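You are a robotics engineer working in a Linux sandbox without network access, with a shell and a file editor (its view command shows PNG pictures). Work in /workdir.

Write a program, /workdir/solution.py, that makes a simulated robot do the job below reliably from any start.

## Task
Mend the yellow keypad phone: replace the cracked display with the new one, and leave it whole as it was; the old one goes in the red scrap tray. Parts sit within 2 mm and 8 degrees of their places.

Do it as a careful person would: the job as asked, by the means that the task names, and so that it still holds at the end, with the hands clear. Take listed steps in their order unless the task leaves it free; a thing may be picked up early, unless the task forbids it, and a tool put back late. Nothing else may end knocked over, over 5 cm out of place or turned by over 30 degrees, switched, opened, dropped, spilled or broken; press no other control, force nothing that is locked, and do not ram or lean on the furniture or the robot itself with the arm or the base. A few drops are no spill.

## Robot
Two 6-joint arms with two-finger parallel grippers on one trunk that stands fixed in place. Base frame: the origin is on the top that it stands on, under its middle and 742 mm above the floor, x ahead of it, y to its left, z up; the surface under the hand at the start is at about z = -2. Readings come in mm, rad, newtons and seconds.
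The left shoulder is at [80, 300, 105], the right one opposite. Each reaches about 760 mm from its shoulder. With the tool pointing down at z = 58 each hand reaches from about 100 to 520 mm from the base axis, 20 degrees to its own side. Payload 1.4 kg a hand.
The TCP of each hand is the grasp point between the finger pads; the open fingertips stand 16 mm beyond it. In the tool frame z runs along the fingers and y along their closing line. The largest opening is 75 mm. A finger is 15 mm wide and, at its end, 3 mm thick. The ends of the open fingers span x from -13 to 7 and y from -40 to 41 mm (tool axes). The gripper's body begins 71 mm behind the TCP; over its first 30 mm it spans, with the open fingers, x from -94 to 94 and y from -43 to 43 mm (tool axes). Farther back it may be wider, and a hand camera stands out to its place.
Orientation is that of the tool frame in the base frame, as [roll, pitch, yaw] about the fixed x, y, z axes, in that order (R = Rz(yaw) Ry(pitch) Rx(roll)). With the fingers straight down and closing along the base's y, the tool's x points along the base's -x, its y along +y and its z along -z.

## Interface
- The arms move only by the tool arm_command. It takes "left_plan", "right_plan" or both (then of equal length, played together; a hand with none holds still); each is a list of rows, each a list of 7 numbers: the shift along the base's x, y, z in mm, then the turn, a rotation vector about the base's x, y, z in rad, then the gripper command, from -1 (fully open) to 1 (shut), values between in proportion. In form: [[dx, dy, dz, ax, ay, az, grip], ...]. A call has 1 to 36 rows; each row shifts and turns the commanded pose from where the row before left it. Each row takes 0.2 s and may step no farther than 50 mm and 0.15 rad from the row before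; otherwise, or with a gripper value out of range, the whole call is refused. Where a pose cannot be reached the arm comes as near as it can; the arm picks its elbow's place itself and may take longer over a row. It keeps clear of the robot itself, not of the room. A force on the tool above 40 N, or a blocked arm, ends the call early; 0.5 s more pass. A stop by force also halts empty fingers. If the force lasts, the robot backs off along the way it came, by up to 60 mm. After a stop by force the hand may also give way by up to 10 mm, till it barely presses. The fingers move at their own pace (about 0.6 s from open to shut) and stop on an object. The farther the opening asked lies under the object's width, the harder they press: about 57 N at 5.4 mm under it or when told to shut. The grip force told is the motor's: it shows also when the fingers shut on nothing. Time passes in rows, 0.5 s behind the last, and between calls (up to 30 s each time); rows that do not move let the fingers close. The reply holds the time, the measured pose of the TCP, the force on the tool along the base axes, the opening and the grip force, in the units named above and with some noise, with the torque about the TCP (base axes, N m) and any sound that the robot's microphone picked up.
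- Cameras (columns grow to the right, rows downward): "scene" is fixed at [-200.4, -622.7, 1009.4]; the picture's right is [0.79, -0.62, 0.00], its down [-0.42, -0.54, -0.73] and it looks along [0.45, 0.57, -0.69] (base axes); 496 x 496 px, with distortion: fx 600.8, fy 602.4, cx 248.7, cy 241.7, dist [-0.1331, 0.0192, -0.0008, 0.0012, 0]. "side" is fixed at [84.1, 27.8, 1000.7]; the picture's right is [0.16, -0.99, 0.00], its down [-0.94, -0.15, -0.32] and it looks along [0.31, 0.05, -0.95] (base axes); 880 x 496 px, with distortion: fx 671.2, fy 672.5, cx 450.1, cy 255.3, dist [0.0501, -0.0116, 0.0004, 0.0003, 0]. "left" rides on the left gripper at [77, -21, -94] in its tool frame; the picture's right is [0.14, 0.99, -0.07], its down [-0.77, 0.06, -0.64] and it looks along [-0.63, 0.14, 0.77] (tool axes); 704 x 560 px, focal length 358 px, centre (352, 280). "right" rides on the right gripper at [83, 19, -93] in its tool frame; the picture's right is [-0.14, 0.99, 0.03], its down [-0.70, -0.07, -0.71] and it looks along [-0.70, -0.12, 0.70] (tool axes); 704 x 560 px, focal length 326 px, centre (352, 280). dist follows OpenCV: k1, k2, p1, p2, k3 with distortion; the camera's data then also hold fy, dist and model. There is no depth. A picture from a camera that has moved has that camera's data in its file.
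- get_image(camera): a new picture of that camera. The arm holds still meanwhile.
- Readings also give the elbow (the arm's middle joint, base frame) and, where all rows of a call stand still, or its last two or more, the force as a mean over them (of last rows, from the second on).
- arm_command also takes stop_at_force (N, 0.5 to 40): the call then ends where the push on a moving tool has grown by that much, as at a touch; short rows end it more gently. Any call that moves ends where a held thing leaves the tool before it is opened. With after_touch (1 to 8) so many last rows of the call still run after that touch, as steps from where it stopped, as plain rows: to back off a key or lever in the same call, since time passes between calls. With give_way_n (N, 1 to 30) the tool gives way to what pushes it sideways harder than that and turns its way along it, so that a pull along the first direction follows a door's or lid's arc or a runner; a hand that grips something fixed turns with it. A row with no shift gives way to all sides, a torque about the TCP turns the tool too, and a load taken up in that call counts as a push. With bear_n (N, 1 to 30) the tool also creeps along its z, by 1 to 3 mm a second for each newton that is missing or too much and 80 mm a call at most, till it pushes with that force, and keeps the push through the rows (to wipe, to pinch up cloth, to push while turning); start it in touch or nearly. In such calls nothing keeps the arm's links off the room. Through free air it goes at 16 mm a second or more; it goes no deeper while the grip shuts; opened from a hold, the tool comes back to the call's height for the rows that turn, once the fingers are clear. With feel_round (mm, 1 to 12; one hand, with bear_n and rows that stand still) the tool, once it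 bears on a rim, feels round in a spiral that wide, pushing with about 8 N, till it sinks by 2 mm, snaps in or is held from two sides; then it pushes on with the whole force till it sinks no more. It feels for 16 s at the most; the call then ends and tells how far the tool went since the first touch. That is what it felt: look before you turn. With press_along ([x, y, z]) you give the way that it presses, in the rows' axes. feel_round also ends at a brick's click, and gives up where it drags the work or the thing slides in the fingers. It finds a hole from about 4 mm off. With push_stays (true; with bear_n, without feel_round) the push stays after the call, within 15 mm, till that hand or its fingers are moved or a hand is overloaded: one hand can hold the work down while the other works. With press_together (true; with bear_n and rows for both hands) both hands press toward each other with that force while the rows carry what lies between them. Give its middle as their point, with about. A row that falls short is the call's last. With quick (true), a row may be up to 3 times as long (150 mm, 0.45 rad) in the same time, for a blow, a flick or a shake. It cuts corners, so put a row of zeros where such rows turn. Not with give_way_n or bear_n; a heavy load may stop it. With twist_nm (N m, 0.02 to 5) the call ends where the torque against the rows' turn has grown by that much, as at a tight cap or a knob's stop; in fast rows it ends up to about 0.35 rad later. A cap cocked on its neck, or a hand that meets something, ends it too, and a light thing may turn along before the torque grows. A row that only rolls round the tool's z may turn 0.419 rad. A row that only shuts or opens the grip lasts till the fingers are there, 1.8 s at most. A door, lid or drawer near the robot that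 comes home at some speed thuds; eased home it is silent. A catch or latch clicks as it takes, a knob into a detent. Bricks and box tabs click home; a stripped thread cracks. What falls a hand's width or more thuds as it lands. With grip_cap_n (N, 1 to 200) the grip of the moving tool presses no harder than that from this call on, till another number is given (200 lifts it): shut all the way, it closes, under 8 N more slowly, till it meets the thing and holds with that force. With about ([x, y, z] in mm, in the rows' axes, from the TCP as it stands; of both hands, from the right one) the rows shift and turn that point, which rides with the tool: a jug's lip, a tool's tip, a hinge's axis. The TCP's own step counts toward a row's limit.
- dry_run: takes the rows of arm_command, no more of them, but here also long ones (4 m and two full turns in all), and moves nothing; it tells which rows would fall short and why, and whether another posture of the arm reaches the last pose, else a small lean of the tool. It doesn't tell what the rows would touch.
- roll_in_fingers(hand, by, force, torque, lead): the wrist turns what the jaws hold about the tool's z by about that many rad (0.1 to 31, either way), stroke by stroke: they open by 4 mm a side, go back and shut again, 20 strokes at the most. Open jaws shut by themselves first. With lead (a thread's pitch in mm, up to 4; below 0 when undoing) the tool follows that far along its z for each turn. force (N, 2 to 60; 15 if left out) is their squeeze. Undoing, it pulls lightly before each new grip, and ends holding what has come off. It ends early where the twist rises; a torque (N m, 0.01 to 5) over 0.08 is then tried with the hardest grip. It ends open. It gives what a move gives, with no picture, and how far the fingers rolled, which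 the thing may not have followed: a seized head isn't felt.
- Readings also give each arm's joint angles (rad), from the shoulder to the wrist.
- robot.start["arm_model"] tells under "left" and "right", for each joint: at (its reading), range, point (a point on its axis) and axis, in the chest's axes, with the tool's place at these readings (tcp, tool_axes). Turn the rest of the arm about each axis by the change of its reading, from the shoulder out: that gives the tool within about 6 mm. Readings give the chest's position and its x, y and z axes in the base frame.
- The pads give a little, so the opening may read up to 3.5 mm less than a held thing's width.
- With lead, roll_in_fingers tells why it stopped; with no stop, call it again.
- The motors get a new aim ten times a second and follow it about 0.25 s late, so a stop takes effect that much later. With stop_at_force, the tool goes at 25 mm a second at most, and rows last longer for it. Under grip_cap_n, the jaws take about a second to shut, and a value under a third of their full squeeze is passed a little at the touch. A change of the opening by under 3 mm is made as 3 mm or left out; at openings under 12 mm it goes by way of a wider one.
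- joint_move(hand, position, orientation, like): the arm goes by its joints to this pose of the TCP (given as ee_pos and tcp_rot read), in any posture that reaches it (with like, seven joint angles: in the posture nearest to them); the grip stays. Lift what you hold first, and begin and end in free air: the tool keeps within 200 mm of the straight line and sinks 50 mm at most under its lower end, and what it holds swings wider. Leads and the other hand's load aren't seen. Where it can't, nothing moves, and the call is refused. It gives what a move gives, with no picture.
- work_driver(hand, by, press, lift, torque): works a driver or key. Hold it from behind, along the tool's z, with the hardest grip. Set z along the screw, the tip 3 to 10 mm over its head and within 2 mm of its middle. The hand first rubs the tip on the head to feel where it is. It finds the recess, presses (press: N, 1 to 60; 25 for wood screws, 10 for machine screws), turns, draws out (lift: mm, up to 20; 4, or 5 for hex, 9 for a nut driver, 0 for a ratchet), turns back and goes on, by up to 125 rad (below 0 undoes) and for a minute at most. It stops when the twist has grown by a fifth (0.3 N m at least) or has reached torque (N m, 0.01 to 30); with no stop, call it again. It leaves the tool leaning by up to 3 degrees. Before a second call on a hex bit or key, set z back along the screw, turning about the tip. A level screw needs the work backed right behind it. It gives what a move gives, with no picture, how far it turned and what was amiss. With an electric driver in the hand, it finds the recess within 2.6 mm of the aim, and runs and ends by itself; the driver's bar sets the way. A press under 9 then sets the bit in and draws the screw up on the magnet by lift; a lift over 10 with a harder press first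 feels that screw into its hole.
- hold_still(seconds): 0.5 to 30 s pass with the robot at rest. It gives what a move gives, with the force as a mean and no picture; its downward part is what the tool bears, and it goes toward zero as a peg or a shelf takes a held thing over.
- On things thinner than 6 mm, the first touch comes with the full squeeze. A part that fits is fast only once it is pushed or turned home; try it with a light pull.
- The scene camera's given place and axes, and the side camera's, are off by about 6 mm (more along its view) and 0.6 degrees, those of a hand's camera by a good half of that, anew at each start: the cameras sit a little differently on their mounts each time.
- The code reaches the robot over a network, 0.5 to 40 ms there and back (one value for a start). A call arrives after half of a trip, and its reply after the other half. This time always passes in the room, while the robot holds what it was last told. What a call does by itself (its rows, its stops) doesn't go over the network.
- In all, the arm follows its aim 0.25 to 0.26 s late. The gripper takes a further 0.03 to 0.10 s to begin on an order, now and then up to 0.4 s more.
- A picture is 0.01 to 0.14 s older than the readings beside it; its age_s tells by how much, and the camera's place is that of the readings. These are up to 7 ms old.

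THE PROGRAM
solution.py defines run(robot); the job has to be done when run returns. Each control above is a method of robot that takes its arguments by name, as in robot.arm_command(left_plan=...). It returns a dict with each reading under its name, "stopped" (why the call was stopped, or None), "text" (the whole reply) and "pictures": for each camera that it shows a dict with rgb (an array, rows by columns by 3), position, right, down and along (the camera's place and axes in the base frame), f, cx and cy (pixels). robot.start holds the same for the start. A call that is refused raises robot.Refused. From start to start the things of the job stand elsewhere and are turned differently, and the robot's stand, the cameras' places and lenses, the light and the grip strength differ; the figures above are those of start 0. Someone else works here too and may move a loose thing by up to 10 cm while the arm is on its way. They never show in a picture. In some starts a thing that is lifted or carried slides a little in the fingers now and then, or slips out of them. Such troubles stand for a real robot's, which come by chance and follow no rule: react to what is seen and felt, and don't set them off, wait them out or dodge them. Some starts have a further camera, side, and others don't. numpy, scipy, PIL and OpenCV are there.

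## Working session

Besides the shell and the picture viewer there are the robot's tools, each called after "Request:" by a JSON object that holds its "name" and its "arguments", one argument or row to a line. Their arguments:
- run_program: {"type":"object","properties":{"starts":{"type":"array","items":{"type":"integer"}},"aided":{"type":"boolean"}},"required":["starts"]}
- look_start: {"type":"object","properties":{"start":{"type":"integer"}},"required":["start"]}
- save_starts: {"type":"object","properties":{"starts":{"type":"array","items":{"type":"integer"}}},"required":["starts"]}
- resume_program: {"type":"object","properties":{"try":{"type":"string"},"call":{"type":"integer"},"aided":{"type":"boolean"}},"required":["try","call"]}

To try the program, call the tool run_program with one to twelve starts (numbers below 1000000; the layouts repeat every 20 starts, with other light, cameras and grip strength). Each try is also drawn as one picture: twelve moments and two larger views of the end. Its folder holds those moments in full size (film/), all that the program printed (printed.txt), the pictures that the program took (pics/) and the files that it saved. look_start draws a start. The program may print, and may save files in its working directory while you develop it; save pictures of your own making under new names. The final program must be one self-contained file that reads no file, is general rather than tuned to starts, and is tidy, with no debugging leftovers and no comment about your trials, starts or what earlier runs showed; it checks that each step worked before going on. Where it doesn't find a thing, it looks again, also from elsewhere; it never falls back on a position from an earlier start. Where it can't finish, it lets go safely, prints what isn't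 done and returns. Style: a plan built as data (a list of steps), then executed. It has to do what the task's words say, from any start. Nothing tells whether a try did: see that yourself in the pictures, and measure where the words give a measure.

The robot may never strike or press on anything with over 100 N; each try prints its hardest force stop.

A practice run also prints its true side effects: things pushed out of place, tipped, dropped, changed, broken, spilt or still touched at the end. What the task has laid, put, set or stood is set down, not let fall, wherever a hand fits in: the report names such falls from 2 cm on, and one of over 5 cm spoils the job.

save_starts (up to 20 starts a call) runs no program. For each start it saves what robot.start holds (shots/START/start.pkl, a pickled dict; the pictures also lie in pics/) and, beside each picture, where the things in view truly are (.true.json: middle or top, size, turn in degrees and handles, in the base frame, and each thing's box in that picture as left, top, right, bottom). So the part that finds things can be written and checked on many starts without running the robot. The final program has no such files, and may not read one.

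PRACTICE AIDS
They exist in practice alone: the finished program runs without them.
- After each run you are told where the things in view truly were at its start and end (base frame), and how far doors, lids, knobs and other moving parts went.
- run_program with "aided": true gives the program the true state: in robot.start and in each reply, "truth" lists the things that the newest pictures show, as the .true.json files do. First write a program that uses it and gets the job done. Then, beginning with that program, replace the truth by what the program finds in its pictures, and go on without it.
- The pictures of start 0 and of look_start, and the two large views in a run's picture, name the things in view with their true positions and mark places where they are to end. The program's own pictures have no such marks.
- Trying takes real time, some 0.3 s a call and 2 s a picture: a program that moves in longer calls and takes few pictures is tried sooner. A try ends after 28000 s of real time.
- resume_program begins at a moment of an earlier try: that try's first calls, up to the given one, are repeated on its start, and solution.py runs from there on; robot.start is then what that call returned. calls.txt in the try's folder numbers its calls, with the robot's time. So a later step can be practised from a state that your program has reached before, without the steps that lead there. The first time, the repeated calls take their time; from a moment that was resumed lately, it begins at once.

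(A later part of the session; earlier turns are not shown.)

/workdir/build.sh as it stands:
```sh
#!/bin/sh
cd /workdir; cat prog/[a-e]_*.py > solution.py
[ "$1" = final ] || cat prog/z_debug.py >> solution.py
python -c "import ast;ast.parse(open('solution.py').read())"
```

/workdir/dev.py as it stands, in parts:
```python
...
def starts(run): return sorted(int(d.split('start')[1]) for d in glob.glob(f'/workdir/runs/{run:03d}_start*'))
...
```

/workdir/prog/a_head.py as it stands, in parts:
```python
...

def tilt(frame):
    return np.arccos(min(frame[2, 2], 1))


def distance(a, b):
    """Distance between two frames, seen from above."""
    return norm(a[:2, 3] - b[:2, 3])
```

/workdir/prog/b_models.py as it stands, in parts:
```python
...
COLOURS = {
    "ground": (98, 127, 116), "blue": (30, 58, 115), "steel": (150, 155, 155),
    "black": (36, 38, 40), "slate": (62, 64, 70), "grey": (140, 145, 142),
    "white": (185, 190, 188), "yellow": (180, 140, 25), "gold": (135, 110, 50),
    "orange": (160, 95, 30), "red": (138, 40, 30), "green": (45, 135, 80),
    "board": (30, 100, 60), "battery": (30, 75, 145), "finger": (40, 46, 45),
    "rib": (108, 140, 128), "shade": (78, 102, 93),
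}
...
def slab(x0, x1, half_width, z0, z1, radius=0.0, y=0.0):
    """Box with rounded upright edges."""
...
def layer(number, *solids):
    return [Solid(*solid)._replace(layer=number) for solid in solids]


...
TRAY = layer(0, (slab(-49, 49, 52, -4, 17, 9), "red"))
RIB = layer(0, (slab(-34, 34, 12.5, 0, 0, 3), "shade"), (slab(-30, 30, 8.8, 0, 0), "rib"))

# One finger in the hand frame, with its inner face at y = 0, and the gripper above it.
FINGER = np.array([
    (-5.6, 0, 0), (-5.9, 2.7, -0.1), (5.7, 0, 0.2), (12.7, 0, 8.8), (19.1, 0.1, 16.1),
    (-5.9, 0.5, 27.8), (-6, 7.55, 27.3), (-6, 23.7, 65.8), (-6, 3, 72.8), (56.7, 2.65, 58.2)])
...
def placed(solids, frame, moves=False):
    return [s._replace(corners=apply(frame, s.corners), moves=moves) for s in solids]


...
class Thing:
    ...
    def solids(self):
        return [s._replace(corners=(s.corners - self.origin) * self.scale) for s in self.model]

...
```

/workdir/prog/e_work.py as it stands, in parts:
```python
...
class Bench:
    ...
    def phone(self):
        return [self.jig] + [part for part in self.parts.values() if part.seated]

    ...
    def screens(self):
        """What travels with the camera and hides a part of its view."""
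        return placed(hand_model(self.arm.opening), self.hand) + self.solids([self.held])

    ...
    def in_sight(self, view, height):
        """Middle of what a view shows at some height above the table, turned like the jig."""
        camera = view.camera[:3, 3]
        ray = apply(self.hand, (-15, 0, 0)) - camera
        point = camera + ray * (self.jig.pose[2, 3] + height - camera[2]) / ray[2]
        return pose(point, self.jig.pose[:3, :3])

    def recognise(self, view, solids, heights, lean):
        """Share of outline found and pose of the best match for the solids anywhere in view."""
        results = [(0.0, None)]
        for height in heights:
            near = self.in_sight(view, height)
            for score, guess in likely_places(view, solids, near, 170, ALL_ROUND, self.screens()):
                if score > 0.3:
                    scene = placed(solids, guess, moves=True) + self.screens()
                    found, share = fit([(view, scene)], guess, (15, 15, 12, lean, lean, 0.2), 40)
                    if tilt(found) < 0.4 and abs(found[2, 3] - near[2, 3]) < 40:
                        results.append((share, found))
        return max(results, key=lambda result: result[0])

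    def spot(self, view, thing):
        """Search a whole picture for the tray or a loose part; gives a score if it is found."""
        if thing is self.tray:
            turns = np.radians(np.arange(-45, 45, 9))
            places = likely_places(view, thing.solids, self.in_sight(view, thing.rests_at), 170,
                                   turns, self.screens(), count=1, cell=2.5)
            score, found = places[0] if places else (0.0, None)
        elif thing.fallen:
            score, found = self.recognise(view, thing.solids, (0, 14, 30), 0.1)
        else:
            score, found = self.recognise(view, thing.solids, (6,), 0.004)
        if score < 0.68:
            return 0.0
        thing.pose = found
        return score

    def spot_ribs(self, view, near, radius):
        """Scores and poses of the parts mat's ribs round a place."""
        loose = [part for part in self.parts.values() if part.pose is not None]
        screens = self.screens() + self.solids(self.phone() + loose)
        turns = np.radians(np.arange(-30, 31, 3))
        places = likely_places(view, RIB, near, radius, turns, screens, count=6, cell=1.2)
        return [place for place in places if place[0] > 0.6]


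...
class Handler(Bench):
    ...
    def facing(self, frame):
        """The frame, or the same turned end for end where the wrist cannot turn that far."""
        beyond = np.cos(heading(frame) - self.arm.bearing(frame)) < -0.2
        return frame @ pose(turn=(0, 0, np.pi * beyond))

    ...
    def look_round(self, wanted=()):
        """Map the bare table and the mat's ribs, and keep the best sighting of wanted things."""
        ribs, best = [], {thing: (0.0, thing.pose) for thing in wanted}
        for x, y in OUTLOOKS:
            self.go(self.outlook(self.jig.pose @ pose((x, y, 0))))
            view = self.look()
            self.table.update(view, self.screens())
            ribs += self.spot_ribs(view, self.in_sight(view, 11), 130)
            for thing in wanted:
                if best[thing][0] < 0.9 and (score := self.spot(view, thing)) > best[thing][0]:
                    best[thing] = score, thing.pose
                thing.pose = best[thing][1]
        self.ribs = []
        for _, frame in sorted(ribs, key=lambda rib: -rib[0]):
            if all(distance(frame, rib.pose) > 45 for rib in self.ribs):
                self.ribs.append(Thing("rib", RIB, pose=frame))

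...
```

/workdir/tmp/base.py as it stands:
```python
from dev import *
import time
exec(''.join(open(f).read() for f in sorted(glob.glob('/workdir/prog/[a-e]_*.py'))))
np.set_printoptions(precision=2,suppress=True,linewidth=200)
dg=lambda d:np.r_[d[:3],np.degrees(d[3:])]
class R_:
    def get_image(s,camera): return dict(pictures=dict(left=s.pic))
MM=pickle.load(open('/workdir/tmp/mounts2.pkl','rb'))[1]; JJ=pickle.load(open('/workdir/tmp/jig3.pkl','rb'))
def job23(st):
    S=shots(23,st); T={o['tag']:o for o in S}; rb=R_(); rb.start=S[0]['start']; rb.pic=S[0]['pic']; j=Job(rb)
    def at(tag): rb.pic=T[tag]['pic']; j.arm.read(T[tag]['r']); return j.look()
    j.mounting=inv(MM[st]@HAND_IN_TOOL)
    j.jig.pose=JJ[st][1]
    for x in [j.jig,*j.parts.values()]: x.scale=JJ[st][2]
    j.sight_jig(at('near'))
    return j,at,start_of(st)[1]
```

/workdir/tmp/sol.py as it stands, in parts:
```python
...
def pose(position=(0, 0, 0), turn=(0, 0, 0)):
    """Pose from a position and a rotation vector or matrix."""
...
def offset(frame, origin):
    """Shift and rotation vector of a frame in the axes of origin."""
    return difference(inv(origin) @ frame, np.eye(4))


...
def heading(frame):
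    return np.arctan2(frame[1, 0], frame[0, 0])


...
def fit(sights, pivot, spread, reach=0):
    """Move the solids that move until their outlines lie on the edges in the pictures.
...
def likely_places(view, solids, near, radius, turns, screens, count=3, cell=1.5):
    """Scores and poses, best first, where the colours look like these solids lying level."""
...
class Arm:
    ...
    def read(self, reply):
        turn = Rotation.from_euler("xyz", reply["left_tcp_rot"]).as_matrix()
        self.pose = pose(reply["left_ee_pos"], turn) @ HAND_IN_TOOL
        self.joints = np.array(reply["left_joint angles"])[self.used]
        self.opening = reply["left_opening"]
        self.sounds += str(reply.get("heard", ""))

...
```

View /workdir/tmp/m.png

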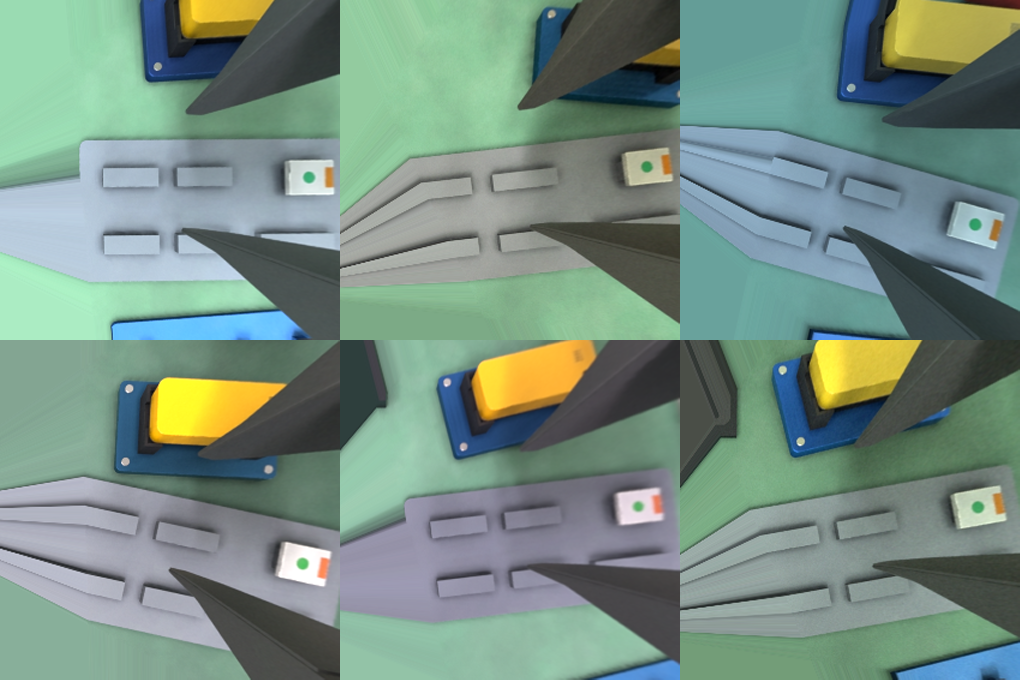

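```bash
cd /workdir && cat > tmp/t2.py <<'EOF'
exec(open('tmp/base.py').read())
COLOURS['dusk']=(90,117,107)
RIB2=layer(0,(slab(-35,35,15,0,0,5),'dusk',0),(slab(-32,32,12,0,0,3),'shade',0),(slab(-29,29,8.8,0,0),'rib'))
for st in starts(23):
    j,at,th=job23(st)
    d=th['new display']; D=pose(d['centre'],(0,0,0)); print(st,round(j.jig.scale,3))
    for tag in ('mat1','mat0','tray0'):
        v=at(tag); scr=j.screens()+j.solids(j.phone()); out=[]
        r=likely_places(v,RIB2,j.in_sight(v,11),130,np.radians(np.arange(-30,31,3)),scr,6,1.2)
        for s,f in r:
            if s<.3: continue
            g,sh=fit([(v,placed(RIB2,f,True)+scr)],f,(3,3,.1,.001,.001,.05))
            out.append((round(s,2),round(sh,2),*np.round(offset(g,D)[:2]).astype(int).tolist(),round(np.degrees(heading(g)))))
        print('  ',tag,out)
EOF
python tmp/t2.py
```

```text
0 0.991
   mat1 [(0.72, 0.35, -172, 5, 1), (0.66, 0.58, -98, 5, 1), (0.55, 0.5, -171, -62, 1), (0.48, 0.65, -28, -61, 1), (0.42, 0.88, -97, -63, 1), (0.34, 0.36, -65, 34, 1)]
   mat0 [(0.68, 0.5, -100, 4, 1), (0.63, 0.62, -16, -61, 1), (0.58, 0.47, -102, -62, 1), (0.38, 0.36, 26, -61, 1), (0.35, 0.44, -132, 33, 0), (0.34, 0.38, -68, 33, 1)]
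   tray0 [(0.39, 0.0, -50, 197, 4), (0.35, 0.0, 13, 218, -8)]
1 0.951
   mat1 [(0.67, 0.71, -200, -19, 7), (0.57, 0.96, -113, -71, 7), (0.57, 0.82, -120, -10, 7), (0.54, 0.78, -192, -80, 7), (0.41, 0.0, -28, 72, -5), (0.39, 0.4, -157, 10, 6)]
   mat0 [(0.72, 0.64, -116, -10, 7), (0.56, 0.68, -19, -59, 6), (0.54, 0.68, -109, -70, 7), (0.38, 0.46, 24, -55, 6), (0.35, 0.38, -86, 19, 6), (0.31, 0.32, -127, 35, 6)]
   tray0 [(0.37, 0.05, 35, 145, -6), (0.3, 0.51, 200, 260, -10)]
3 1.014
   mat1 [(0.7, 0.99, -176, 46, -16), (0.6, 1.0, -192, -13, -16), (0.56, 0.83, -102, 25, -16), (0.51, 0.95, -118, -34, -15), (0.44, 0.38, -130, 60, -16), (0.43, 0.36, -60, 41, -16)]
   mat0 [(0.66, 0.99, -100, 27, -15), (0.56, 0.92, -33, -55, -15), (0.54, 0.97, -116, -32, -16), (0.45, 0.48, -3, -89, -15), (0.43, 0.37, -60, 43, -15), (0.36, 0.0, -9, 117, -6)]
   tray0 [(0.41, 0.9, 5, 200, -6), (0.32, 0.11, 118, 345, 0), (0.32, 0.4, -38, 227, -6)]
4 1.002
   mat1 [(0.76, 0.5, -191, 38, -13), (0.63, 0.57, -113, 22, -12), (0.61, 0.61, -204, -26, -12), (0.58, 0.53, -127, -43, -13), (0.43, 0.45, -98, -77, -12), (0.39, 0.38, -151, 59, -12)]
   mat0 [(0.7, 0.71, -110, 25, -13), (0.62, 0.81, -37, -59, -13), (0.52, 0.61, -124, -40, -12), (0.43, 0.49, -4, -93, -12), (0.41, 0.0, -86, 91, -3), (0.4, 0.41, -94, -74, -12)]
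   tray0 [(0.32, 0.42, -92, 199, -3)]
6 1.056
   mat1 [(0.82, 0.42, -202, -29, 6), (0.75, 0.45, -124, -18, 8), (0.59, 0.51, -114, -84, 8), (0.54, 0.65, -193, -96, 8), (0.41, 0.39, -163, 5, 8), (0.36, 0.37, -66, 18, 8)]
   mat0 [(0.83, 0.57, -118, -15, 7), (0.57, 0.51, -20, -68, 8), (0.43, 0.39, 23, -62, 8), (0.41, 0.0, -98, 94, 14), (0.41, 0.39, -81, -77, 8), (0.38, 0.42, -63, 21, 8)]
   tray0 [(0.43, 0.57, 62, 274, -12), (0.35, 0.0, -19, 444, 44), (0.3, 0.41, 59, 353, -1)]
8 0.919
   mat1 [(0.62, 0.75, -11, -59, 7), (0.58, 0.71, -177, -18, 7), (0.55, 0.72, -169, -78, 7), (0.53, 0.77, -102, -9, 6), (0.5, 0.78, -95, -68, 9), (0.37, 0.38, -214, 2, 7)]
   mat0 [(0.57, 0.62, -13, -57, 7), (0.56, 0.62, -98, -67, 7), (0.55, 0.69, -103, -8, 7), (0.41, 0.43, -139, 13, 7), (0.39, 0.0, -89, 78, 14), (0.35, 0.38, -67, 21, 7)]
   tray0 [(0.33, 0.67, 23, 391, 3), (0.32, 0.39, -136, 415, 14), (0.31, 0.0, -42, 419, 8)]
9 1.017
   mat1 [(0.77, 0.99, -188, -36, 10), (0.7, 0.88, -111, -23, 10), (0.67, 0.99, -176, -99, 10), (0.57, 0.88, -100, -85, 10), (0.43, 0.38, -161, -4, 10), (0.41, 0.43, -227, -16, 10)]
   mat0 [(0.73, 1.0, -110, -20, 10), (0.58, 1.0, -98, -83, 10), (0.58, 0.88, -12, -67, 10), (0.4, 0.37, -70, 14, 10), (0.38, 0.45, 30, -86, 10), (0.36, 0.42, -147, 1, 10)]
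   tray0 [(0.41, 0.5, 49, 317, 11), (0.37, 0.0, -39, 430, 20), (0.35, 0.4, -135, 427, 14)]
12 0.963
   mat1 [(0.74, 1.0, -198, -5, -1), (0.6, 0.88, -119, -6, -1), (0.57, 0.97, -198, -68, -1), (0.53, 0.84, -119, -69, -1), (0.38, 0.37, -151, 22, -1), (0.35, 0.12, -77, -26, 0)]
   mat0 [(0.6, 0.98, -113, -3, -1), (0.57, 0.87, -25, -67, -1), (0.44, 0.55, -95, -66, -1), (0.36, 0.37, -78, 24, -1), (0.36, 0.43, -109, 96, -5), (0.35, 0.0, -35, 110, -5)]
   tray0 [(0.38, 0.92, -51, 197, -5), (0.32, 0.24, 86, 355, -2)]
14 0.946
   mat1 [(0.76, 0.48, -184, 18, -5), (0.67, 0.8, -105, 12, -5), (0.66, 0.75, -22, -62, -5), (0.65, 0.56, -188, -48, -5), (0.54, 0.62, -111, -55, -4), (0.43, 0.46, -213, 49, -5)]
   mat0 [(0.72, 0.99, -105, 11, -5), (0.62, 0.9, -109, -54, -5), (0.56, 0.89, -22, -61, -5), (0.41, 0.5, 10, -90, -5), (0.38, 0.0, -21, 117, -6), (0.37, 0.38, -71, 36, -5)]
   tray0 [(0.45, 0.0, -9, 196, -6), (0.32, 0.39, -48, 221, -6)]
15 1.061
   mat1 [(0.68, 1.0, -196, 33, -10), (0.66, 0.76, -38, -59, -10), (0.62, 0.89, -118, 19, -10), (0.58, 1.0, -207, -28, -10), (0.54, 1.0, -129, -42, -10), (0.42, 0.38, -159, 54, -10)]
   mat0 [(0.7, 0.87, -113, 20, -10), (0.58, 0.96, -124, -42, -10), (0.49, 0.94, -36, -58, -10), (0.45, 0.76, 7, -66, -10), (0.4, 0.46, 5, 6, -10), (0.39, 0.39, -78, 41, -10)]
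   tray0 [(0.34, 0.0, 137, 398, 30), (0.3, 0.4, 184, 362, 9)]
```

```bash
cd /workdir && cat > ed.py <<'EOF'
def sub(f,a,b,n=1):
    f='/workdir/prog/'+f if '/' not in f else f
    s=open(f).read()
    assert s.count(a)==n,(s.count(a),a)
    open(f,'w').write(s.replace(a,b))
EOF
python - <<'EOF'
from ed import sub
sub('b_models.py','''RIB = layer(0, (slab(-34, 34, 12.5, 0, 0, 3), "shade"), (slab(-30, 30, 8.8, 0, 0), "rib"))''','''RIB = layer(
    0,
    (slab(-35, 35, 15, 0, 0, 5), "half shade"),
    (slab(-32, 32, 12, 0, 0, 3), "shade"),
    (slab(-29, 29, 8.8, 0, 0), "rib"))''')
sub('b_models.py','''"shade": (78, 102, 93),''','''"half shade": (90, 117, 107), "shade": (78, 102, 93),''')
sub('e_work.py','''                if score > 0.3:
                    scene = placed(solids, guess, moves=True) + self.screens()
''','''                for guess in (guess, reversed_ends(guess)) if score > 0.3 else ():
                    scene = placed(solids, guess, moves=True) + self.screens()
''')
sub('a_head.py','''def tilt(frame):''','''def reversed_ends(frame):
    return frame @ pose(turn=(0, 0, np.pi))


def tilt(frame):''')
sub('e_work.py','''        return frame @ pose(turn=(0, 0, np.pi * beyond))''','''        return reversed_ends(frame) if beyond else frame''')
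sub('e_work.py','''                                   turns, self.screens(), count=1, cell=2.5)''','''                                   turns, self.screens() + self.solids(self.phone()), 1, cell=4)''')
sub('e_work.py','''        if score < 0.68:''','''        if score < (0.55 if thing is self.tray else 0.68):''')
sub('e_work.py','''place[0] > 0.6]''','''place[0] > 0.48]''')
sub('e_work.py','''        loose = [part for part in self.parts.values() if part.pose is not None]
        screens = self.screens() + self.solids(self.phone() + loose)''','''        loose = [thing for thing in (self.tray, *self.parts.values()) if thing.pose is not None]
        screens = self.screens() + self.solids(self.phone() + loose)''')
sub('e_work.py','''            if all(distance(frame, rib.pose) > 45 for rib in self.ribs):
''','''            in_row = any(50 < distance(frame, other) < 95 and abs(offset(other, frame)[5]) < 0.07
                         for _, other in ribs)
            if in_row and all(distance(frame, rib.pose) > 50 for rib in self.ribs):
''')
EOF
./build.sh
```

```text
(no output)
```

Request:
{"name": "run_program", "arguments": {
  "starts": [0,1]
}}

```text
start 0: the program ran to its end; ended at 1123 s after 553 calls; force stops 0; side effects: none; picture: runs/026_start0/film.png
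truly, at the start (base frame, mm): new display middle [440.0, 91.0, 11.0], turned -90.0 degrees; keypad phone front middle [360.0, 244.0, 27.0], turned -86.0 degrees; yellow phone cover middle [360.0, 244.0, 31.0], turned -86.0 degrees; red scrap tray top [424.0, 398.0, 2.0], turned -93.0 degrees; small main board middle [445.0, -197.0, 11.0], turned -86.0 degrees; small phone frame middle [333.0, -206.0, 11.0], turned -86.0 degrees; red scrap tray middle [424.0, 398.0, 9.0], turned -93.0 degrees; rear camera middle [503.0, -211.0, 12.0], turned -86.0 degrees; blue parts mat middle [391.0, -150.0, 4.0], turned -86.0 degrees; phone earpiece middle [500.0, -165.0, 11.0], turned -86.0 degrees; sim reader middle [380.0, -128.0, 11.0], turned -86.0 degrees; large shield middle [441.0, -126.0, 11.0], turned -86.0 degrees; vibration motor middle [328.0, -132.0, 11.0], turned -86.0 degrees; front camera middle [497.0, -119.0, 11.0], turned -86.0 degrees; leaflet middle [638.0, 277.0, 128.0], turned -85.0 degrees; memory card reader middle [377.0, -82.0, 11.0], turned -86.0 degrees
truly, at the end (base frame, mm): new display middle [381.0, 245.0, 26.0], turned -86.0 degrees; keypad phone front middle [360.0, 244.0, 27.0], turned -86.0 degrees; yellow phone cover middle [360.0, 244.0, 31.0], turned -86.0 degrees; cracked display middle [428.0, 399.0, 4.0], turned -95.0 degrees; red scrap tray top [424.0, 398.0, 2.0], turned -93.0 degrees; small main board middle [445.0, -197.0, 11.0], turned -86.0 degrees; small phone frame middle [333.0, -206.0, 11.0], turned -86.0 degrees; rear camera middle [503.0, -211.0, 12.0], turned -86.0 degrees; blue parts mat middle [391.0, -150.0, 4.0], turned -86.0 degrees; phone earpiece middle [500.0, -165.0, 11.0], turned -86.0 degrees; sim reader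 middle [380.0, -128.0, 11.0], turned -86.0 degrees; large shield middle [441.0, -126.0, 11.0], turned -86.0 degrees; vibration motor middle [328.0, -132.0, 11.0], turned -86.0 degrees; grey parts mat middle [352.0, 59.0, 4.0], turned -90.0 degrees; red scrap tray middle [424.0, 398.0, 9.0], turned -93.0 degrees; front camera middle [497.0, -119.0, 11.0], turned -86.0 degrees
snap_on cover: the jig was not recognised
snap_on cover: the jig was not recognised
snap_on cover: the jig was not recognised
snap_on cover: the jig was not recognised
snap_on cover: the jig was not recognised
snap_on cover: the jig was not recognised
snap_on cover: the jig was not recognised
Not done: snap_on cover

start 1: the program ran to its end; ended at 1143 s after 563 calls; force stops 0; side effects: none; picture: runs/026_start1/film.png
truly, at the start (base frame, mm): new display middle [338.0, -2.0, 11.0], turned -84.0 degrees; keypad phone front middle [314.0, 113.0, 26.0], turned -95.0 degrees; yellow phone cover middle [314.0, 113.0, 30.0], turned -95.0 degrees; red scrap tray top [433.0, 250.0, 2.0], turned -82.0 degrees; phone earpiece middle [387.0, -313.0, 11.0], turned -95.0 degrees; front camera middle [391.0, -266.0, 11.0], turned -95.0 degrees; red scrap tray middle [433.0, 250.0, 8.0], turned -82.0 degrees; rear camera middle [382.0, -359.0, 11.0], turned -95.0 degrees; headphone jack middle [395.0, -222.0, 11.0], turned -95.0 degrees; large shield middle [335.0, -265.0, 10.0], turned -95.0 degrees; small main board middle [328.0, -336.0, 10.0], turned -95.0 degrees; small shield middle [340.0, -215.0, 10.0], turned -95.0 degrees; blue parts mat middle [282.0, -280.0, 3.0], turned -95.0 degrees; memory card reader middle [279.0, -211.0, 11.0], turned -95.0 degrees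; leaflet middle [547.0, -491.0, 130.0], turned -95.0 degrees; leaflet middle [603.0, 137.0, 130.0], turned -95.0 degrees
truly, at the end (base frame, mm): new display middle [334.0, 111.0, 25.0], turned -96.0 degrees; keypad phone front middle [314.0, 113.0, 25.0], turned -95.0 degrees; yellow phone cover middle [314.0, 113.0, 30.0], turned -96.0 degrees; cracked display middle [434.0, 253.0, 4.0], turned -77.0 degrees; red scrap tray top [433.0, 250.0, 2.0], turned -82.0 degrees; phone earpiece middle [387.0, -313.0, 11.0], turned -95.0 degrees; front camera middle [391.0, -266.0, 11.0], turned -95.0 degrees; rear camera middle [382.0, -359.0, 11.0], turned -95.0 degrees; headphone jack middle [395.0, -222.0, 11.0], turned -95.0 degrees; large shield middle [335.0, -265.0, 10.0], turned -95.0 degrees; small main board middle [328.0, -336.0, 10.0], turned -95.0 degrees; small shield middle [340.0, -215.0, 10.0], turned -95.0 degrees; blue parts mat middle [282.0, -280.0, 3.0], turned -95.0 degrees; memory card reader middle [279.0, -211.0, 11.0], turned -95.0 degrees; grey parts mat middle [239.0, -41.0, 3.0], turned -84.0 degrees; red scrap tray middle [433.0, 250.0, 8.0], turned -82.0 degrees
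scrap cracked display: the arm stopped (stopped in row 3 (left hand): the held thing left the tool; the commanded pose is now the measured one)
snap_on cover: the jig was not recognised
snap_on cover: the jig was not recognised
snap_on cover: the jig was not recognised
snap_on cover: the jig was not recognised
snap_on cover: the jig was not recognised
snap_on cover: the jig was not recognised
snap_on cover: the jig was not recognised
Not done: snap_on cover
```

```bash
cd /workdir && wc runs/026_start0/debug.txt && grep -v "settle\|travel" runs/026_start0/debug.txt | cut -c1-170 | head -190
```

```text
  572  6368 37762 runs/026_start0/debug.txt
  1    0 == calibrate
  3    5       grip 15 14.8
  5    6       grip 35 34.8
  7    7       grip 55 54.8
  9    8       grip 75.0 74.7
 10    8 == measure
 14   14     see [1.0] hand [-41.29   7.5   70.01  -0.4    0.35   0.04] bias [-7.02 10.69 -4.71 -0.91 -3.7   0.09]
 16   16     see [0.99] hand [-12.09  38.72  69.78  -0.35   0.59   0.  ] bias [-7.74 14.06 -4.65 -1.27 -3.58  0.24]
 18   18     see [0.99] hand [24.29  0.18 68.6   0.16  0.57  0.14] bias [-5.88 14.6  -4.53 -1.11 -3.6   0.21]
 20   20     see [0.99] hand [ -9.69 -40.52  70.08   0.35   0.38  -0.16] bias [-4.91 10.18 -4.64 -0.76 -3.56  0.07]
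 20   20   scale 0.9616
 21   21       grip 16 15.5
 24   28     see [1.0] hand [-0.84  0.87 49.48 -0.16  0.44  0.12] bias [ 0.08  1.44  0.82 -0.88 -3.56 -2.14]
 27   40     lowered [-0.11  0.42 -3.41  0.16 -0.18 -0.03]
 28   40     see [1.0] hand [-0.15  0.03 35.36  0.21 -0.2  -0.18] bias [ 0.07  1.05  1.32 -0.82 -3.57 -2.3 ]
 28   40   scale 0.9884
 30   44       grip 75.0 75.1
 31   44 == survey
 33   48   ribs []
 33   48   spot scrap tray 0.79  [425.86 400.05   8.86   0.     0.    -4.65]
 33   48   spot new display 0.0 [0.15, 0.25, 0.04, 0.06, 0.15, 0.13] 
 35   53   ribs []
 35   53   spot scrap tray 0.7  [431.35 401.54   8.86   0.     0.    -4.65]
 35   53   spot new display 0.0 [0.14, 0.21, 0.06, 0.12, 0.21, 0.06] 
 37   58   ribs []
 37   58   spot scrap tray 0.0  
 37   58   spot new display 0.0 [0.14, 0.17, 0.25, 0.24, 0.22, 0.12] 
 39   64   ribs [(0.69, 265.0, 100.0, 1), (0.62, 267.0, 33.0, 1), (0.59, 339.0, 101.0, 1)]
 39   64   spot scrap tray 0.0  
 39   64   spot new display 0.0  
 41   70   ribs [(0.71, 338.0, 99.0, 1), (0.71, 261.0, 98.0, 1), (0.62, 262.0, 30.0, 1), (0.54, 339.0, 32.0, 1)]
 41   70   spot scrap tray 0.0  
 41   70   spot new display 1.0 [1.0, 0.51, 0.18, 0.3] [438.84  98.56  15.15  -0.     0.03   0.95]
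 43   75   ribs [(0.73, 333.0, 96.0, 1), (0.57, 422.0, 31.0, 1)]
 43   75   spot scrap tray 0.0  
 43   75 == park cover
 43   75   grasp cover
 44   77       grip 57.6 58.1
 48   86     see [0.99] hand-part [-1.12  0.38 19.7   0.2   0.24 -0.16]
 50   93     see [0.99] hand-part [ 0.13  2.01  6.74 -0.14  0.15  0.16]
 52   98     see [1.0] hand-part [-1.02 -1.2   5.28  0.13 -0.18 -0.08]
 54  102     see [1.0] hand-part [-0.08  0.12  5.98  0.08 -0.14  0.13]
 55  103       grip 0 46.2
 56  103     see [1.0] hand-part [-0.07  0.03  5.97  0.07 -0.15  0.13]
 56  103   lift cover
 58  108    HEARD pop None [-4.2, 0.6, -2.8]
 60  112     see [0.99, 0.99] hold [-0.27 -0.01  6.21  0.13  0.13  0.14] seat [ 1.35  0.02 20.93 -0.14 -0.25 -0.17]
 60  112   place table [-60. 120.]
 63  116   set_down
 68  133     lowered [-0.27 -0.61 -0.18 -0.03  0.04 -0.08]
 68  133   release
 69  134       grip 57.6 57.0
 71  138     see [1.0] hand-part [-0.68 -0.11 21.26  0.13  0.44  0.17]
 71  138 == park antenna
 71  138   grasp antenna
 72  139       grip 51.5 51.1
 77  150     see [0.97] hand-part [-0.16 -0.72 12.71  0.03  0.12  0.37]
 79  156     see [0.98] hand-part [-0.92 -1.19  1.67  0.22  0.27 -0.12]
 80  157       grip 0 40.0
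 81  157     see [0.98] hand-part [-0.93 -0.02  1.65  0.51  0.27 -0.14]
 81  157   lift antenna
 84  164    HEARD pop None [0.2, 0.0, -1.1]
 86  166     see [0.97, 1.0] hold [-0.73  0.06  1.56  0.57  0.21 -0.29] seat [ 0.57 -0.54 11.39 -0.36 -0.27 -0.1 ]
 86  166   place table [-110.  -50.]
 89  170   set_down
 94  186     lowered [-0.12  0.1   0.4  -0.29  0.13  0.01]
 94  186   release
 95  187       grip 51.5 51.1
 97  190     see [0.98] hand-part [-0.63  2.03 14.13  0.08  0.42 -1.23]
 97  190 == park speaker
 97  190   grasp speaker
 98  191       grip 51.2 51.1
103  203     see [0.96] hand-part [-1.42  2.92 13.13 -0.26  0.26 -0.14]
105  207     see [0.97] hand-part [-0.98 -0.16 11.69  0.19  0.33  0.03]
107  213     see [0.97] hand-part [ 3.1   1.13  2.68  0.06 -0.34  0.15]
109  218     see [0.97] hand-part [-0.89 -1.    2.97 -0.01  0.06 -0.05]
110  219       grip 0 40.0
111  219     see [0.98] hand-part [-0.87 -0.05  2.96  0.21  0.02 -0.1 ]
111  219   lift speaker
115  228    HEARD pop None [-4.1, 1.3, -2.9]
117  230     see [1.0, 0.78, 0.78] hold [-1.1  -0.1   3.34  0.17  0.42 -0.07] seat [ 0.32  1.46 10.01 -0.32 -0.47 -0.1 ]
117  230   place table [-120.   20.]
120  235   set_down
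126  256     lowered [ 0.31 -0.76 -1.12  0.01 -0.07  0.05]
126  256   release
127  257       grip 51.2 50.7
129  260     see [0.81] hand-part [ 0.07  0.8  14.35  0.03 -0.53  0.1 ]
129  260 == park board
129  260   grasp board
130  261       grip 51.5 50.7
135  272     see [0.96] hand-part [ 0.53 -1.15 11.89  0.22 -0.05 -0.08]
137  276     see [0.96] hand-part [ 0.16  0.42 14.81  0.01 -0.07 -0.05]
139  283     see [0.96] hand-part [ 0.56 -0.   -1.33 -0.06  0.2  -0.  ]
140  284       grip 0 40.0
141  284     see [0.96] hand-part [ 0.56 -0.03 -1.34 -0.06  0.2   0.  ]
141  284   lift board
143  290    HEARD pop None [1.1, -0.7, -1.3]
145  292     see [0.99, 0.91] hold [ 0.59 -0.04 -1.27 -0.05  0.23 -0.01] seat [ 0.15 -1.35 10.77 -0.11 -0.16 -0.26]
145  292   place rib [ -34. -148.]
147  295   ribs [(0.57, 339.0, 99.0, 1)]
147  295   set_down
152  312     lowered [-0.22 -1.36  0.32  0.   -0.18  0.13]
152  312   release
153  313       grip 51.5 51.8
155  317     see [0.92] hand-part [ 1.03 -0.32 15.94 -0.29 -0.15 -0.04]
155  317 == scrap cracked display
155  317   grasp cracked display
156  318       grip 40.7 40.7
161  329     see [0.98] hand-part [ 0.45  0.68 11.62 -0.18 -0.03  0.21]
163  335     see [0.99] hand-part [-0.32 -0.27  1.16  0.09  0.   -0.03]
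164  336       grip 0 32.9
165  336     see [0.98] hand-part [-0.32 -0.13  1.17  0.02  0.03  0.04]
165  336   lift cracked display
168  340     see [0.97, 1.0] hold [-0.45 -0.01  1.41  0.06  0.52  0.07] seat [-0.46 -1.75  9.17  0.09 -0.69 -0.32]
168  340   approach scrap tray
171  346   spot scrap tray 0.84  [422.5  397.62   8.86   0.     0.    -4.65]
171  346   set_down
175  361     lowered [ 0.66 -0.32  0.25  0.34 -0.14 -0.1 ]
175  361   release
176  362       grip 44.7 44.8
178  365     see [0.78, 0.78] hand-part [-0.91 -0.    7.87  0.38  0.49  0.3 ]
180  367   spot scrap tray 0.67  [423.99 397.39   8.86   0.     0.    -4.65]
180  367 == lay_in new display
180  367   hover new display
180  367   grasp new display
181  368       grip 44.7 44.8
181  368   approach new display
187  381     see [1.0] hand-part [-0.27  0.16 10.34  0.11 -1.46  0.16]
189  386     see [1.0] hand-part [-1.5  -1.61 13.15  0.05 -1.68  0.05]
191  390     see [0.99] hand-part [-0.19 -1.01 13.23  0.18 -1.58 -0.13]
193  397     see [0.97] hand-part [ 0.22  2.68 -1.36 -0.15 -1.78 -0.09]
195  401     see [0.99] hand-part [ 0.84  0.55 -0.93  0.07 -1.75  0.11]
196  403       grip 0 33.3
197  403     see [0.97] hand-part [ 0.84 -0.19 -0.91  0.06 -1.64  0.08]
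197  403   lift new display
200  408     see [0.97] hold [ 0.95 -0.16 -1.02  0.07 -1.85  0.06]
200  408   place table [-170.  -60.]
203  415   set_down
208  432     lowered [-0.02 -1.11  0.81 -0.05  0.15  0.06]
208  432   release
209  432       grip 44.7 44.0
211  435     see [0.99] hand-part [ 0.66  2.39 11.5   1.02 -1.88 -0.17]
211  435   grasp new display
212  436       grip 44.7 44.0
212  436   approach new display
217  445     see [0.77, 0.77] hand-part [ 0.38 -1.36 10.47  0.   -0.08  0.04]
219  450     see [1.0] hand-part [-0.22  0.7   2.09  0.01 -0.09 -0.15]
220  452       grip 0 32.9
221  452     see [1.0] hand-part [-0.33 -0.24  2.07  0.01 -0.09  0.15]
221  452   lift new display
224  457     see [0.97] hold [-0.04 -0.17  1.71  0.01 -0.7   0.04]
228  465     see [0.99, 0.96] hold [ 0.22 -0.08  1.35  0.04 -0.63  0.01] seat [ 3.26  1.06  9.65 -2.58 -3.18 -0.  ]
231  474     see [0.97, 0.95] hold [ 0.19 -0.08  1.3   0.15 -0.26  0.09] seat [ 2.69 -3.12  4.71 -2.61 -3.16 -0.34]
233  479     see [0.98, 0.88] hold [ 0.19 -0.09  1.33  0.25 -0.33  0.08] seat [ 3.3  -3.32  7.05 -2.72 -3.09 -0.07]
235  483     see [0.97, 0.92] hold [ 0.18 -0.09  1.32  0.26 -0.29  0.12] seat [ 2.34 -2.2   5.76 -2.41 -3.12  0.14]
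239  505   release
240  506       grip 44.7 44.8
242  510     see [0.97, 1.0] hand-part [ 0.21  2.02 12.    0.42 -0.41 -0.01] seat [ 0.6   0.09 -0.95  0.05 -0.42 -0.07]
242  510   misfit new display free [ 0.61 -0.95  0.43]
242  510 == mount board
242  510   hover board
242  510   grasp board
243  510       grip 51.5 52.2
243  510   approach board
249  522     see [0.94] hand-part [-1.53 -0.83 15.52  0.05  0.08 -0.08]
251  529     see [0.92] hand-part [ 1.89 -0.23 -3.32  0.12  0.02  0.21]
253  533     see [0.94] hand-part [ 0.69 -0.24 -1.24  0.01 -0.1   0.1 ]
254  535       grip 0 39.6
255  535     see [0.93] hand-part [ 0.71 -0.12 -1.41  0.12 -0.1   0.05]
255  535   lift board
258  540     see [0.92] hold [ 0.69 -0.1  -1.37  0.47  0.01  0.08]
261  545     see [0.99, 0.96] hold [ 0.7  -0.08 -1.4   0.67 -0.08  0.11] seat [ 0.34  3.07 11.67 -0.01 -0.05 -0.04]
264  555     see [0.99, 0.95] hold [ 0.69 -0.06 -1.44  0.73 -0.16  0.09] seat [-1.74  0.28  6.64 -0.1   0.16 -0.22]
266  559     see [0.99, 0.94] hold [ 0.69 -0.07 -1.44  0.76 -0.17  0.08] seat [-0.48  0.74  6.51 -0.02  0.1   0.07]
268  564     see [0.99, 0.95] hold [ 0.71 -0.05 -1.47  0.78 -0.19  0.09] seat [ 0.81 -0.28  7.37 -0.11  0.   -0.15]
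270  568     see [0.99, 0.95] hold [ 0.73 -0.04 -1.51  0.85 -0.21  0.07] seat [-0.52 -0.7   7.3   0.14 -0.06 -0.08]
272  573     see [0.99, 0.94] hold [ 0.7  -0.05 -1.47  0.87 -0.21  0.1 ] seat [ 0.25  0.79  6.99 -0.14  0.08  0.28]
274  577     see [0.98, 0.95] hold [ 0.73 -0.04 -1.5   0.83 -0.23  0.07] seat [ 0.97  0.5   7.2   0.1  -0.09 -0.05]
276  582     see [0.99, 0.93] hold [ 0.69 -0.07 -1.45  0.78 -0.21  0.07] seat [-0.55 -1.11  6.2  -0.04  0.06 -0.01]
276  582   place rib [ -28. -145.]
279  586   ribs [(0.59, 338.0, 98.0, 1)]
279  586   set_down
284  603     lowered [ 0.83 -0.95  0.36 -0.15 -0.18  0.09]
284  603   release
285  604       grip 51.5 51.8
287  608     see [0.99] hand-part [ 0.15  0.21 15.45  0.63 -0.31 -0.15]
287  608   grasp board
288  609       grip 51.5 51.8
288  609   approach board
293  617     see [0.97] hand-part [-0.12 -1.51 14.3   0.09  0.03 -0.16]
```

View /workdir/runs/026_start0/film.png

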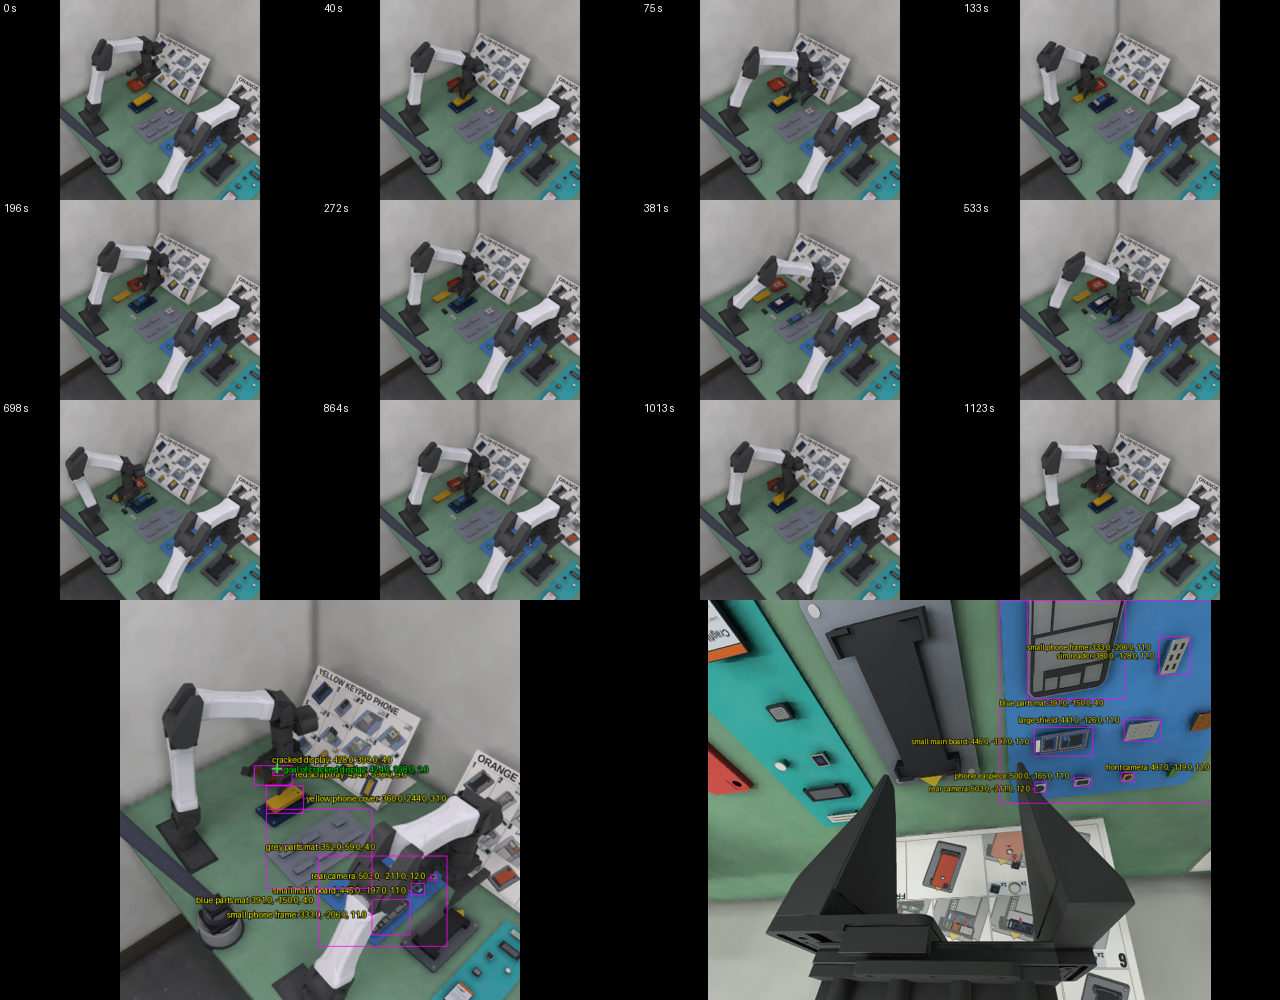

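```bash
cd /workdir && cat > lg.sh <<'EOF'
#!/bin/sh
# lg.sh run start from to [pattern to drop]
f=$(ls -d runs/$(printf %03d $1)_start$2)/debug.txt
awk -v a=$3 -v b=$4 '$1>=a && $1<=b' $f | grep -v "${5:-XXXX}" | sed -e 's/  */ /g' -e 's/\[ /[/g' -e 's/ \]/]/g' | cut -c1-190
EOF
chmod +x lg.sh; ./lg.sh 26 0 293 560 "settle\|travel\|grip\|lift\|grasp\|approach" | sed -e 's/hold \[[^]]*\] seat/seat/' | head -150; ./lg.sh 26 0 261 276 | grep settle
```

```text
293 617 see [0.97] hand-part [-0.12 -1.51 14.3 0.09 0.03 -0.16]
295 624 see [0.97] hand-part [-1.46 0.98 -2.36 0.14 0.26 -0.01]
297 628 see [0.96] hand-part [-1.45 0.74 -1.24 -0.01 -0.16 -0.2]
299 633 see [0.95] hand-part [1.12 0.32 -1.3 -0.01 0.01 -0.22]
301 634 see [0.95] hand-part [1.11 0.14 -1.39 -0.01 0.12 0.08]
304 639 see [0.97] hold [0.98 0.09 -1.24 -0.26 0.22 0.05]
307 644 see [0.99, 0.96] seat [1.8 2.56 14.64 0.41 -0.55 0.01]
310 654 see [0.99, 0.95] seat [0.3 0.06 7.23 -0.06 0.22 0.08]
312 661 lowered [0.63 0.87 0.92 0.06 -0.06 0.2]
313 661 see [0.98, 0.9] seat [0.3 0.13 0.93 0.31 -0.14 0.]
313 661 misfit board held [0.32 0.93 0.34]
313 661 release
316 666 see [0.57, 0.57, 0.94] hand-part [0.98 0.48 14.44 -0.69 -0.96 -0.14] seat [-0.15 -0.12 0.91 0.4 0.74 0.11]
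316 666 misfit board free [0.19 0.91 0.85]
319 672 see [0.65, 0.65] hand [-3.21 -1.03 45.54 -0.19 -0.25 -0.22] bias [-2.04 -0.23 5.21 -0.83 -3.54 -2.34]
321 679 lowered [0.07 0.17 0.89 -0.04 -0.01 0.17]
321 679 press
325 687 HEARD snap None [-3.3, 1.4, 18.0]
329 692 see [0.59, 0.59, 0.92] hand-part [0.52 -0.18 17.59 -1.15 -0.12 0.06] seat [0.26 -0.09 -0.72 1.4 -0.27 -0.1]
329 692 misfit board free [0.28 -0.72 1.43]
329 692 == snap_on speaker
329 692 hover speaker
336 704 see [0.81] hand-part [0.48 -0.19 14.38 0.02 0.01 0.14]
338 710 see [0.76, 0.76] hand-part [-0.72 0.4 2.75 0.03 0. 0.07]
340 712 see [0.88] hand-part [-2.11 -0.57 4.51 0.14 0.01 0.21]
343 717 see [0.88] hold [-1.88 -0.5 4.29 0.02 0.05 0.12]
343 717 place table [-190. -120.]
346 722 set_down
352 743 lowered [-0.48 -0.74 -2.61 -0.08 0.23 0.03]
352 743 release
355 747 see [0.82] hand-part [0.05 -0.24 14.18 -0.24 -0.67 -0.42]
361 756 see [0.81] hand-part [-0.05 1.26 13. 0.29 0.14 0.11]
363 762 see [0.76, 0.76] hand-part [-1.12 -1.3 2.85 0.07 -0.08 0.09]
365 767 see [0.75, 0.75] hand-part [0.24 0.11 2.45 -0.1 0.01 -0.02]
367 768 see [0.81] hand-part [-0.97 -0.62 4.02 -0.1 0.01 -0.4]
370 773 see [0.89] hold [-0.86 -0.59 3.9 -0.21 -0.46 -0.43]
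370 773 place table [-120. 20.]
373 778 set_down
379 799 lowered [-0.77 -0.64 -2.53 -0.23 0.03 -0.17]
379 799 release
382 803 see [0.81] hand-part [0.03 2.39 12.94 -0.66 -1.16 0.37]
388 813 see [0.82] hand-part [-1.33 0.28 13.37 -0.1 0.08 0.05]
390 819 see [0.76, 0.76] hand-part [-0.6 0.48 2.14 0.04 0.07 -0.34]
392 820 see [0.88] hand-part [-2.16 -0.61 3.93 0.04 0.07 0.15]
395 825 see [0.92] hold [-1.93 -0.56 3.7 -0.11 0.17 0.1]
399 831 see [0.95, 0.9] seat [-3.47 4.18 10.05 -0.15 -0.6 0.11]
402 841 see [0.97, 0.8] seat [-0.82 -0. 7.15 0.06 0.4 0.08]
404 846 see [0.97, 0.92] seat [0.02 1.35 4.5 -0.01 0.66 -0.07]
406 850 see [0.97, 0.76, 0.76] seat [-0.4 0.39 7.8 0.19 -0.14 0.06]
408 855 see [0.98, 0.92] seat [-0.75 0.44 4.55 -0.1 0.39 0.12]
410 859 see [0.97, 0.86] seat [-0.04 -1.02 7.59 0.04 0.07 0.12]
412 864 see [0.98, 0.87] seat [0.71 -1.22 6.2 -0.04 0.38 0.03]
414 868 see [0.97, 0.88] seat [-0.45 -0.26 7.01 -0.08 -0.17 -0.02]
416 876 lowered [-0.36 0.15 1.72 0.03 0. -0.02]
417 876 see [0.98, 0.93] seat [0.05 0.72 1.02 0.12 0.06 -0.09]
417 876 misfit speaker held [0.72 1.02 0.16]
417 876 press
421 884 HEARD snap None [-2.7, 1.0, 16.1]
422 886 release
425 890 see [0.83, 0.89] hand-part [1.61 1.37 12.13 -0.26 -0.25 0.27] seat [0.24 0.29 -0.25 -0.4 -0.49 -0.46]
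425 890 misfit speaker free [0.37 -0.25 0.79]
425 890 == snap_on antenna
425 890 hover antenna
432 902 see [0.93] hand-part [1.5 -0.69 13.99 0.09 -0.07 -0.35]
434 908 see [0.99] hand-part [0.01 -0.9 2.88 0.07 -0.15 0.05]
436 909 see [0.98] hand-part [0.07 -0.27 2.81 0.07 -0.15 -0.07]
439 914 see [0.98] hold [0.4 -0.17 2.41 0.06 -0.74 -0.06]
443 920 see [0.96, 1.0] seat [1.14 1.31 12.2 0.54 -0.08 -0.13]
446 929 see [0.96, 1.0] seat [-0.35 0.25 5.7 -0.15 0.11 -0.19]
448 937 lowered [-0.08 -0.27 1.09 0.14 -0.22 -0.17]
449 937 see [0.96, 1.0] seat [-0.07 -0.17 1.23 0.13 -0.53 -0.15]
449 937 misfit antenna held [0.18 1.23 0.56]
449 937 press
452 943 HEARD snap None [-2.2, 1.3, 13.2]
453 945 release
456 948 see [0.88, 1.0] hand-part [0.26 -0.81 12.59 0.1 -1.3 0.11] seat [-0.11 0.14 0. -0.09 -0.11 -0.29]
456 948 misfit antenna free [0.18 0. 0.32]
456 948 == snap_on cover
456 948 hover cover
463 960 see [0.99] hand-part [-0.58 -1.2 21.23 -0.04 -0.14 -0.31]
465 967 see [1.0] hand-part [0.11 -0.23 5.63 -0.06 -0.03 0.03]
467 968 see [1.0] hand-part [0.13 -0.08 5.6 -0.06 -0.03 0.02]
470 975 see [0.85] hold [0.14 -0.09 5.68 -0.41 0.15 0.04]
474 981 see [0.93, 1.0] seat [-1.6 -1.31 18.29 -0.06 0.72 -0.15]
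477 990 see [0.99, 1.0] seat [-0.85 1.77 14.73 0.34 0.2 0.28]
479 995 see [0.95, 1.0] seat [0.86 -0.2 16.14 -0.03 -0.14 -0.16]
481 999 see [1.0, 0.99] seat [1.14 0.05 16.63 -0.05 -0.15 0.04]
483 1004 see [0.99, 0.99] seat [0.77 0.21 16.94 -0.05 0.05 -0.13]
485 1008 see [1.0, 0.99] seat [-0.25 0.61 14.86 0.22 0.35 -0.11]
487 1012 see [0.99, 0.99] seat [0.14 0.45 16.09 -0.19 -0.27 0.23]
489 1022 lowered [-0.56 0.24 0.9 -0.08 -0.1 -0.]
490 1022 see [1.0, 1.0] seat [-0.28 0.26 1.1 -0.13 -0.22 0.05]
490 1022 misfit cover held [0.38 1.1 0.26]
490 1022 press
493 1028 HEARD snap None [-1.5, 0.8, 13.7]
494 1030 release
497 1035 !! MISHAP the jig was not recognised [0.43, 0.43]
497 1035 recover
500 1040 == snap_on cover
500 1040 hover cover
506 1049 !! MISHAP the jig was not recognised [0.44, 0.44]
506 1049 recover
509 1054 == snap_on cover
509 1054 hover cover
515 1063 !! MISHAP the jig was not recognised [0.43, 0.43]
515 1063 recover
518 1069 == snap_on cover
518 1069 hover cover
524 1077 !! MISHAP the jig was not recognised [0.42, 0.42]
524 1077 recover
527 1082 == snap_on cover
527 1082 hover cover
533 1091 !! MISHAP the jig was not recognised [0.43, 0.43]
533 1091 recover
536 1097 == snap_on cover
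536 1097 hover cover
542 1105 !! MISHAP the jig was not recognised [0.43, 0.43]
542 1105 recover
545 1110 == snap_on cover
545 1110 hover cover
551 1119 !! MISHAP the jig was not recognised [0.43, 0.43]
262 550 settle [1.04 0.01 -0.13 0.08 -0.14 0.07] sag [-4.78 -2.72 -10.06 9.31 -4.93 -4.83]
263 555 settle [-1.7 1.05 -0.13 -0.17 0. -0.03] sag [-2.67 1.53 -16.27 11.59 -3.38 -2.29]
265 559 settle [-0.73 0.27 -0.57 0. 0.05 0.01] sag [-2.36 2.35 -18.94 12.89 -3.34 -2.1]
267 564 settle [0.8 0.09 0.3 -0.13 -0.03 -0.15] sag [-1.6 1.32 -16.66 12.27 -2.21 0.26]
269 568 settle [-0.13 -0.65 0.17 0.18 -0.14 -0.04] sag [-3.86 2.64 -17.74 13.14 -4.24 -1.68]
271 573 settle [-0.02 0.4 0.01 -0.06 0.15 0.21] sag [-2.46 1.39 -16.36 11.49 -3.37 -2.39]
273 577 settle [0.95 0.87 0.08 0.06 -0.14 -0.] sag [-1.21 1.07 -15.35 12.24 -4.33 -1.17]
275 582 settle [-0.62 -1.28 -0.6 -0.1 0.13 -0.05] sag [-2.96 0.46 -16.28 12.59 -3.01 -2.35]
```

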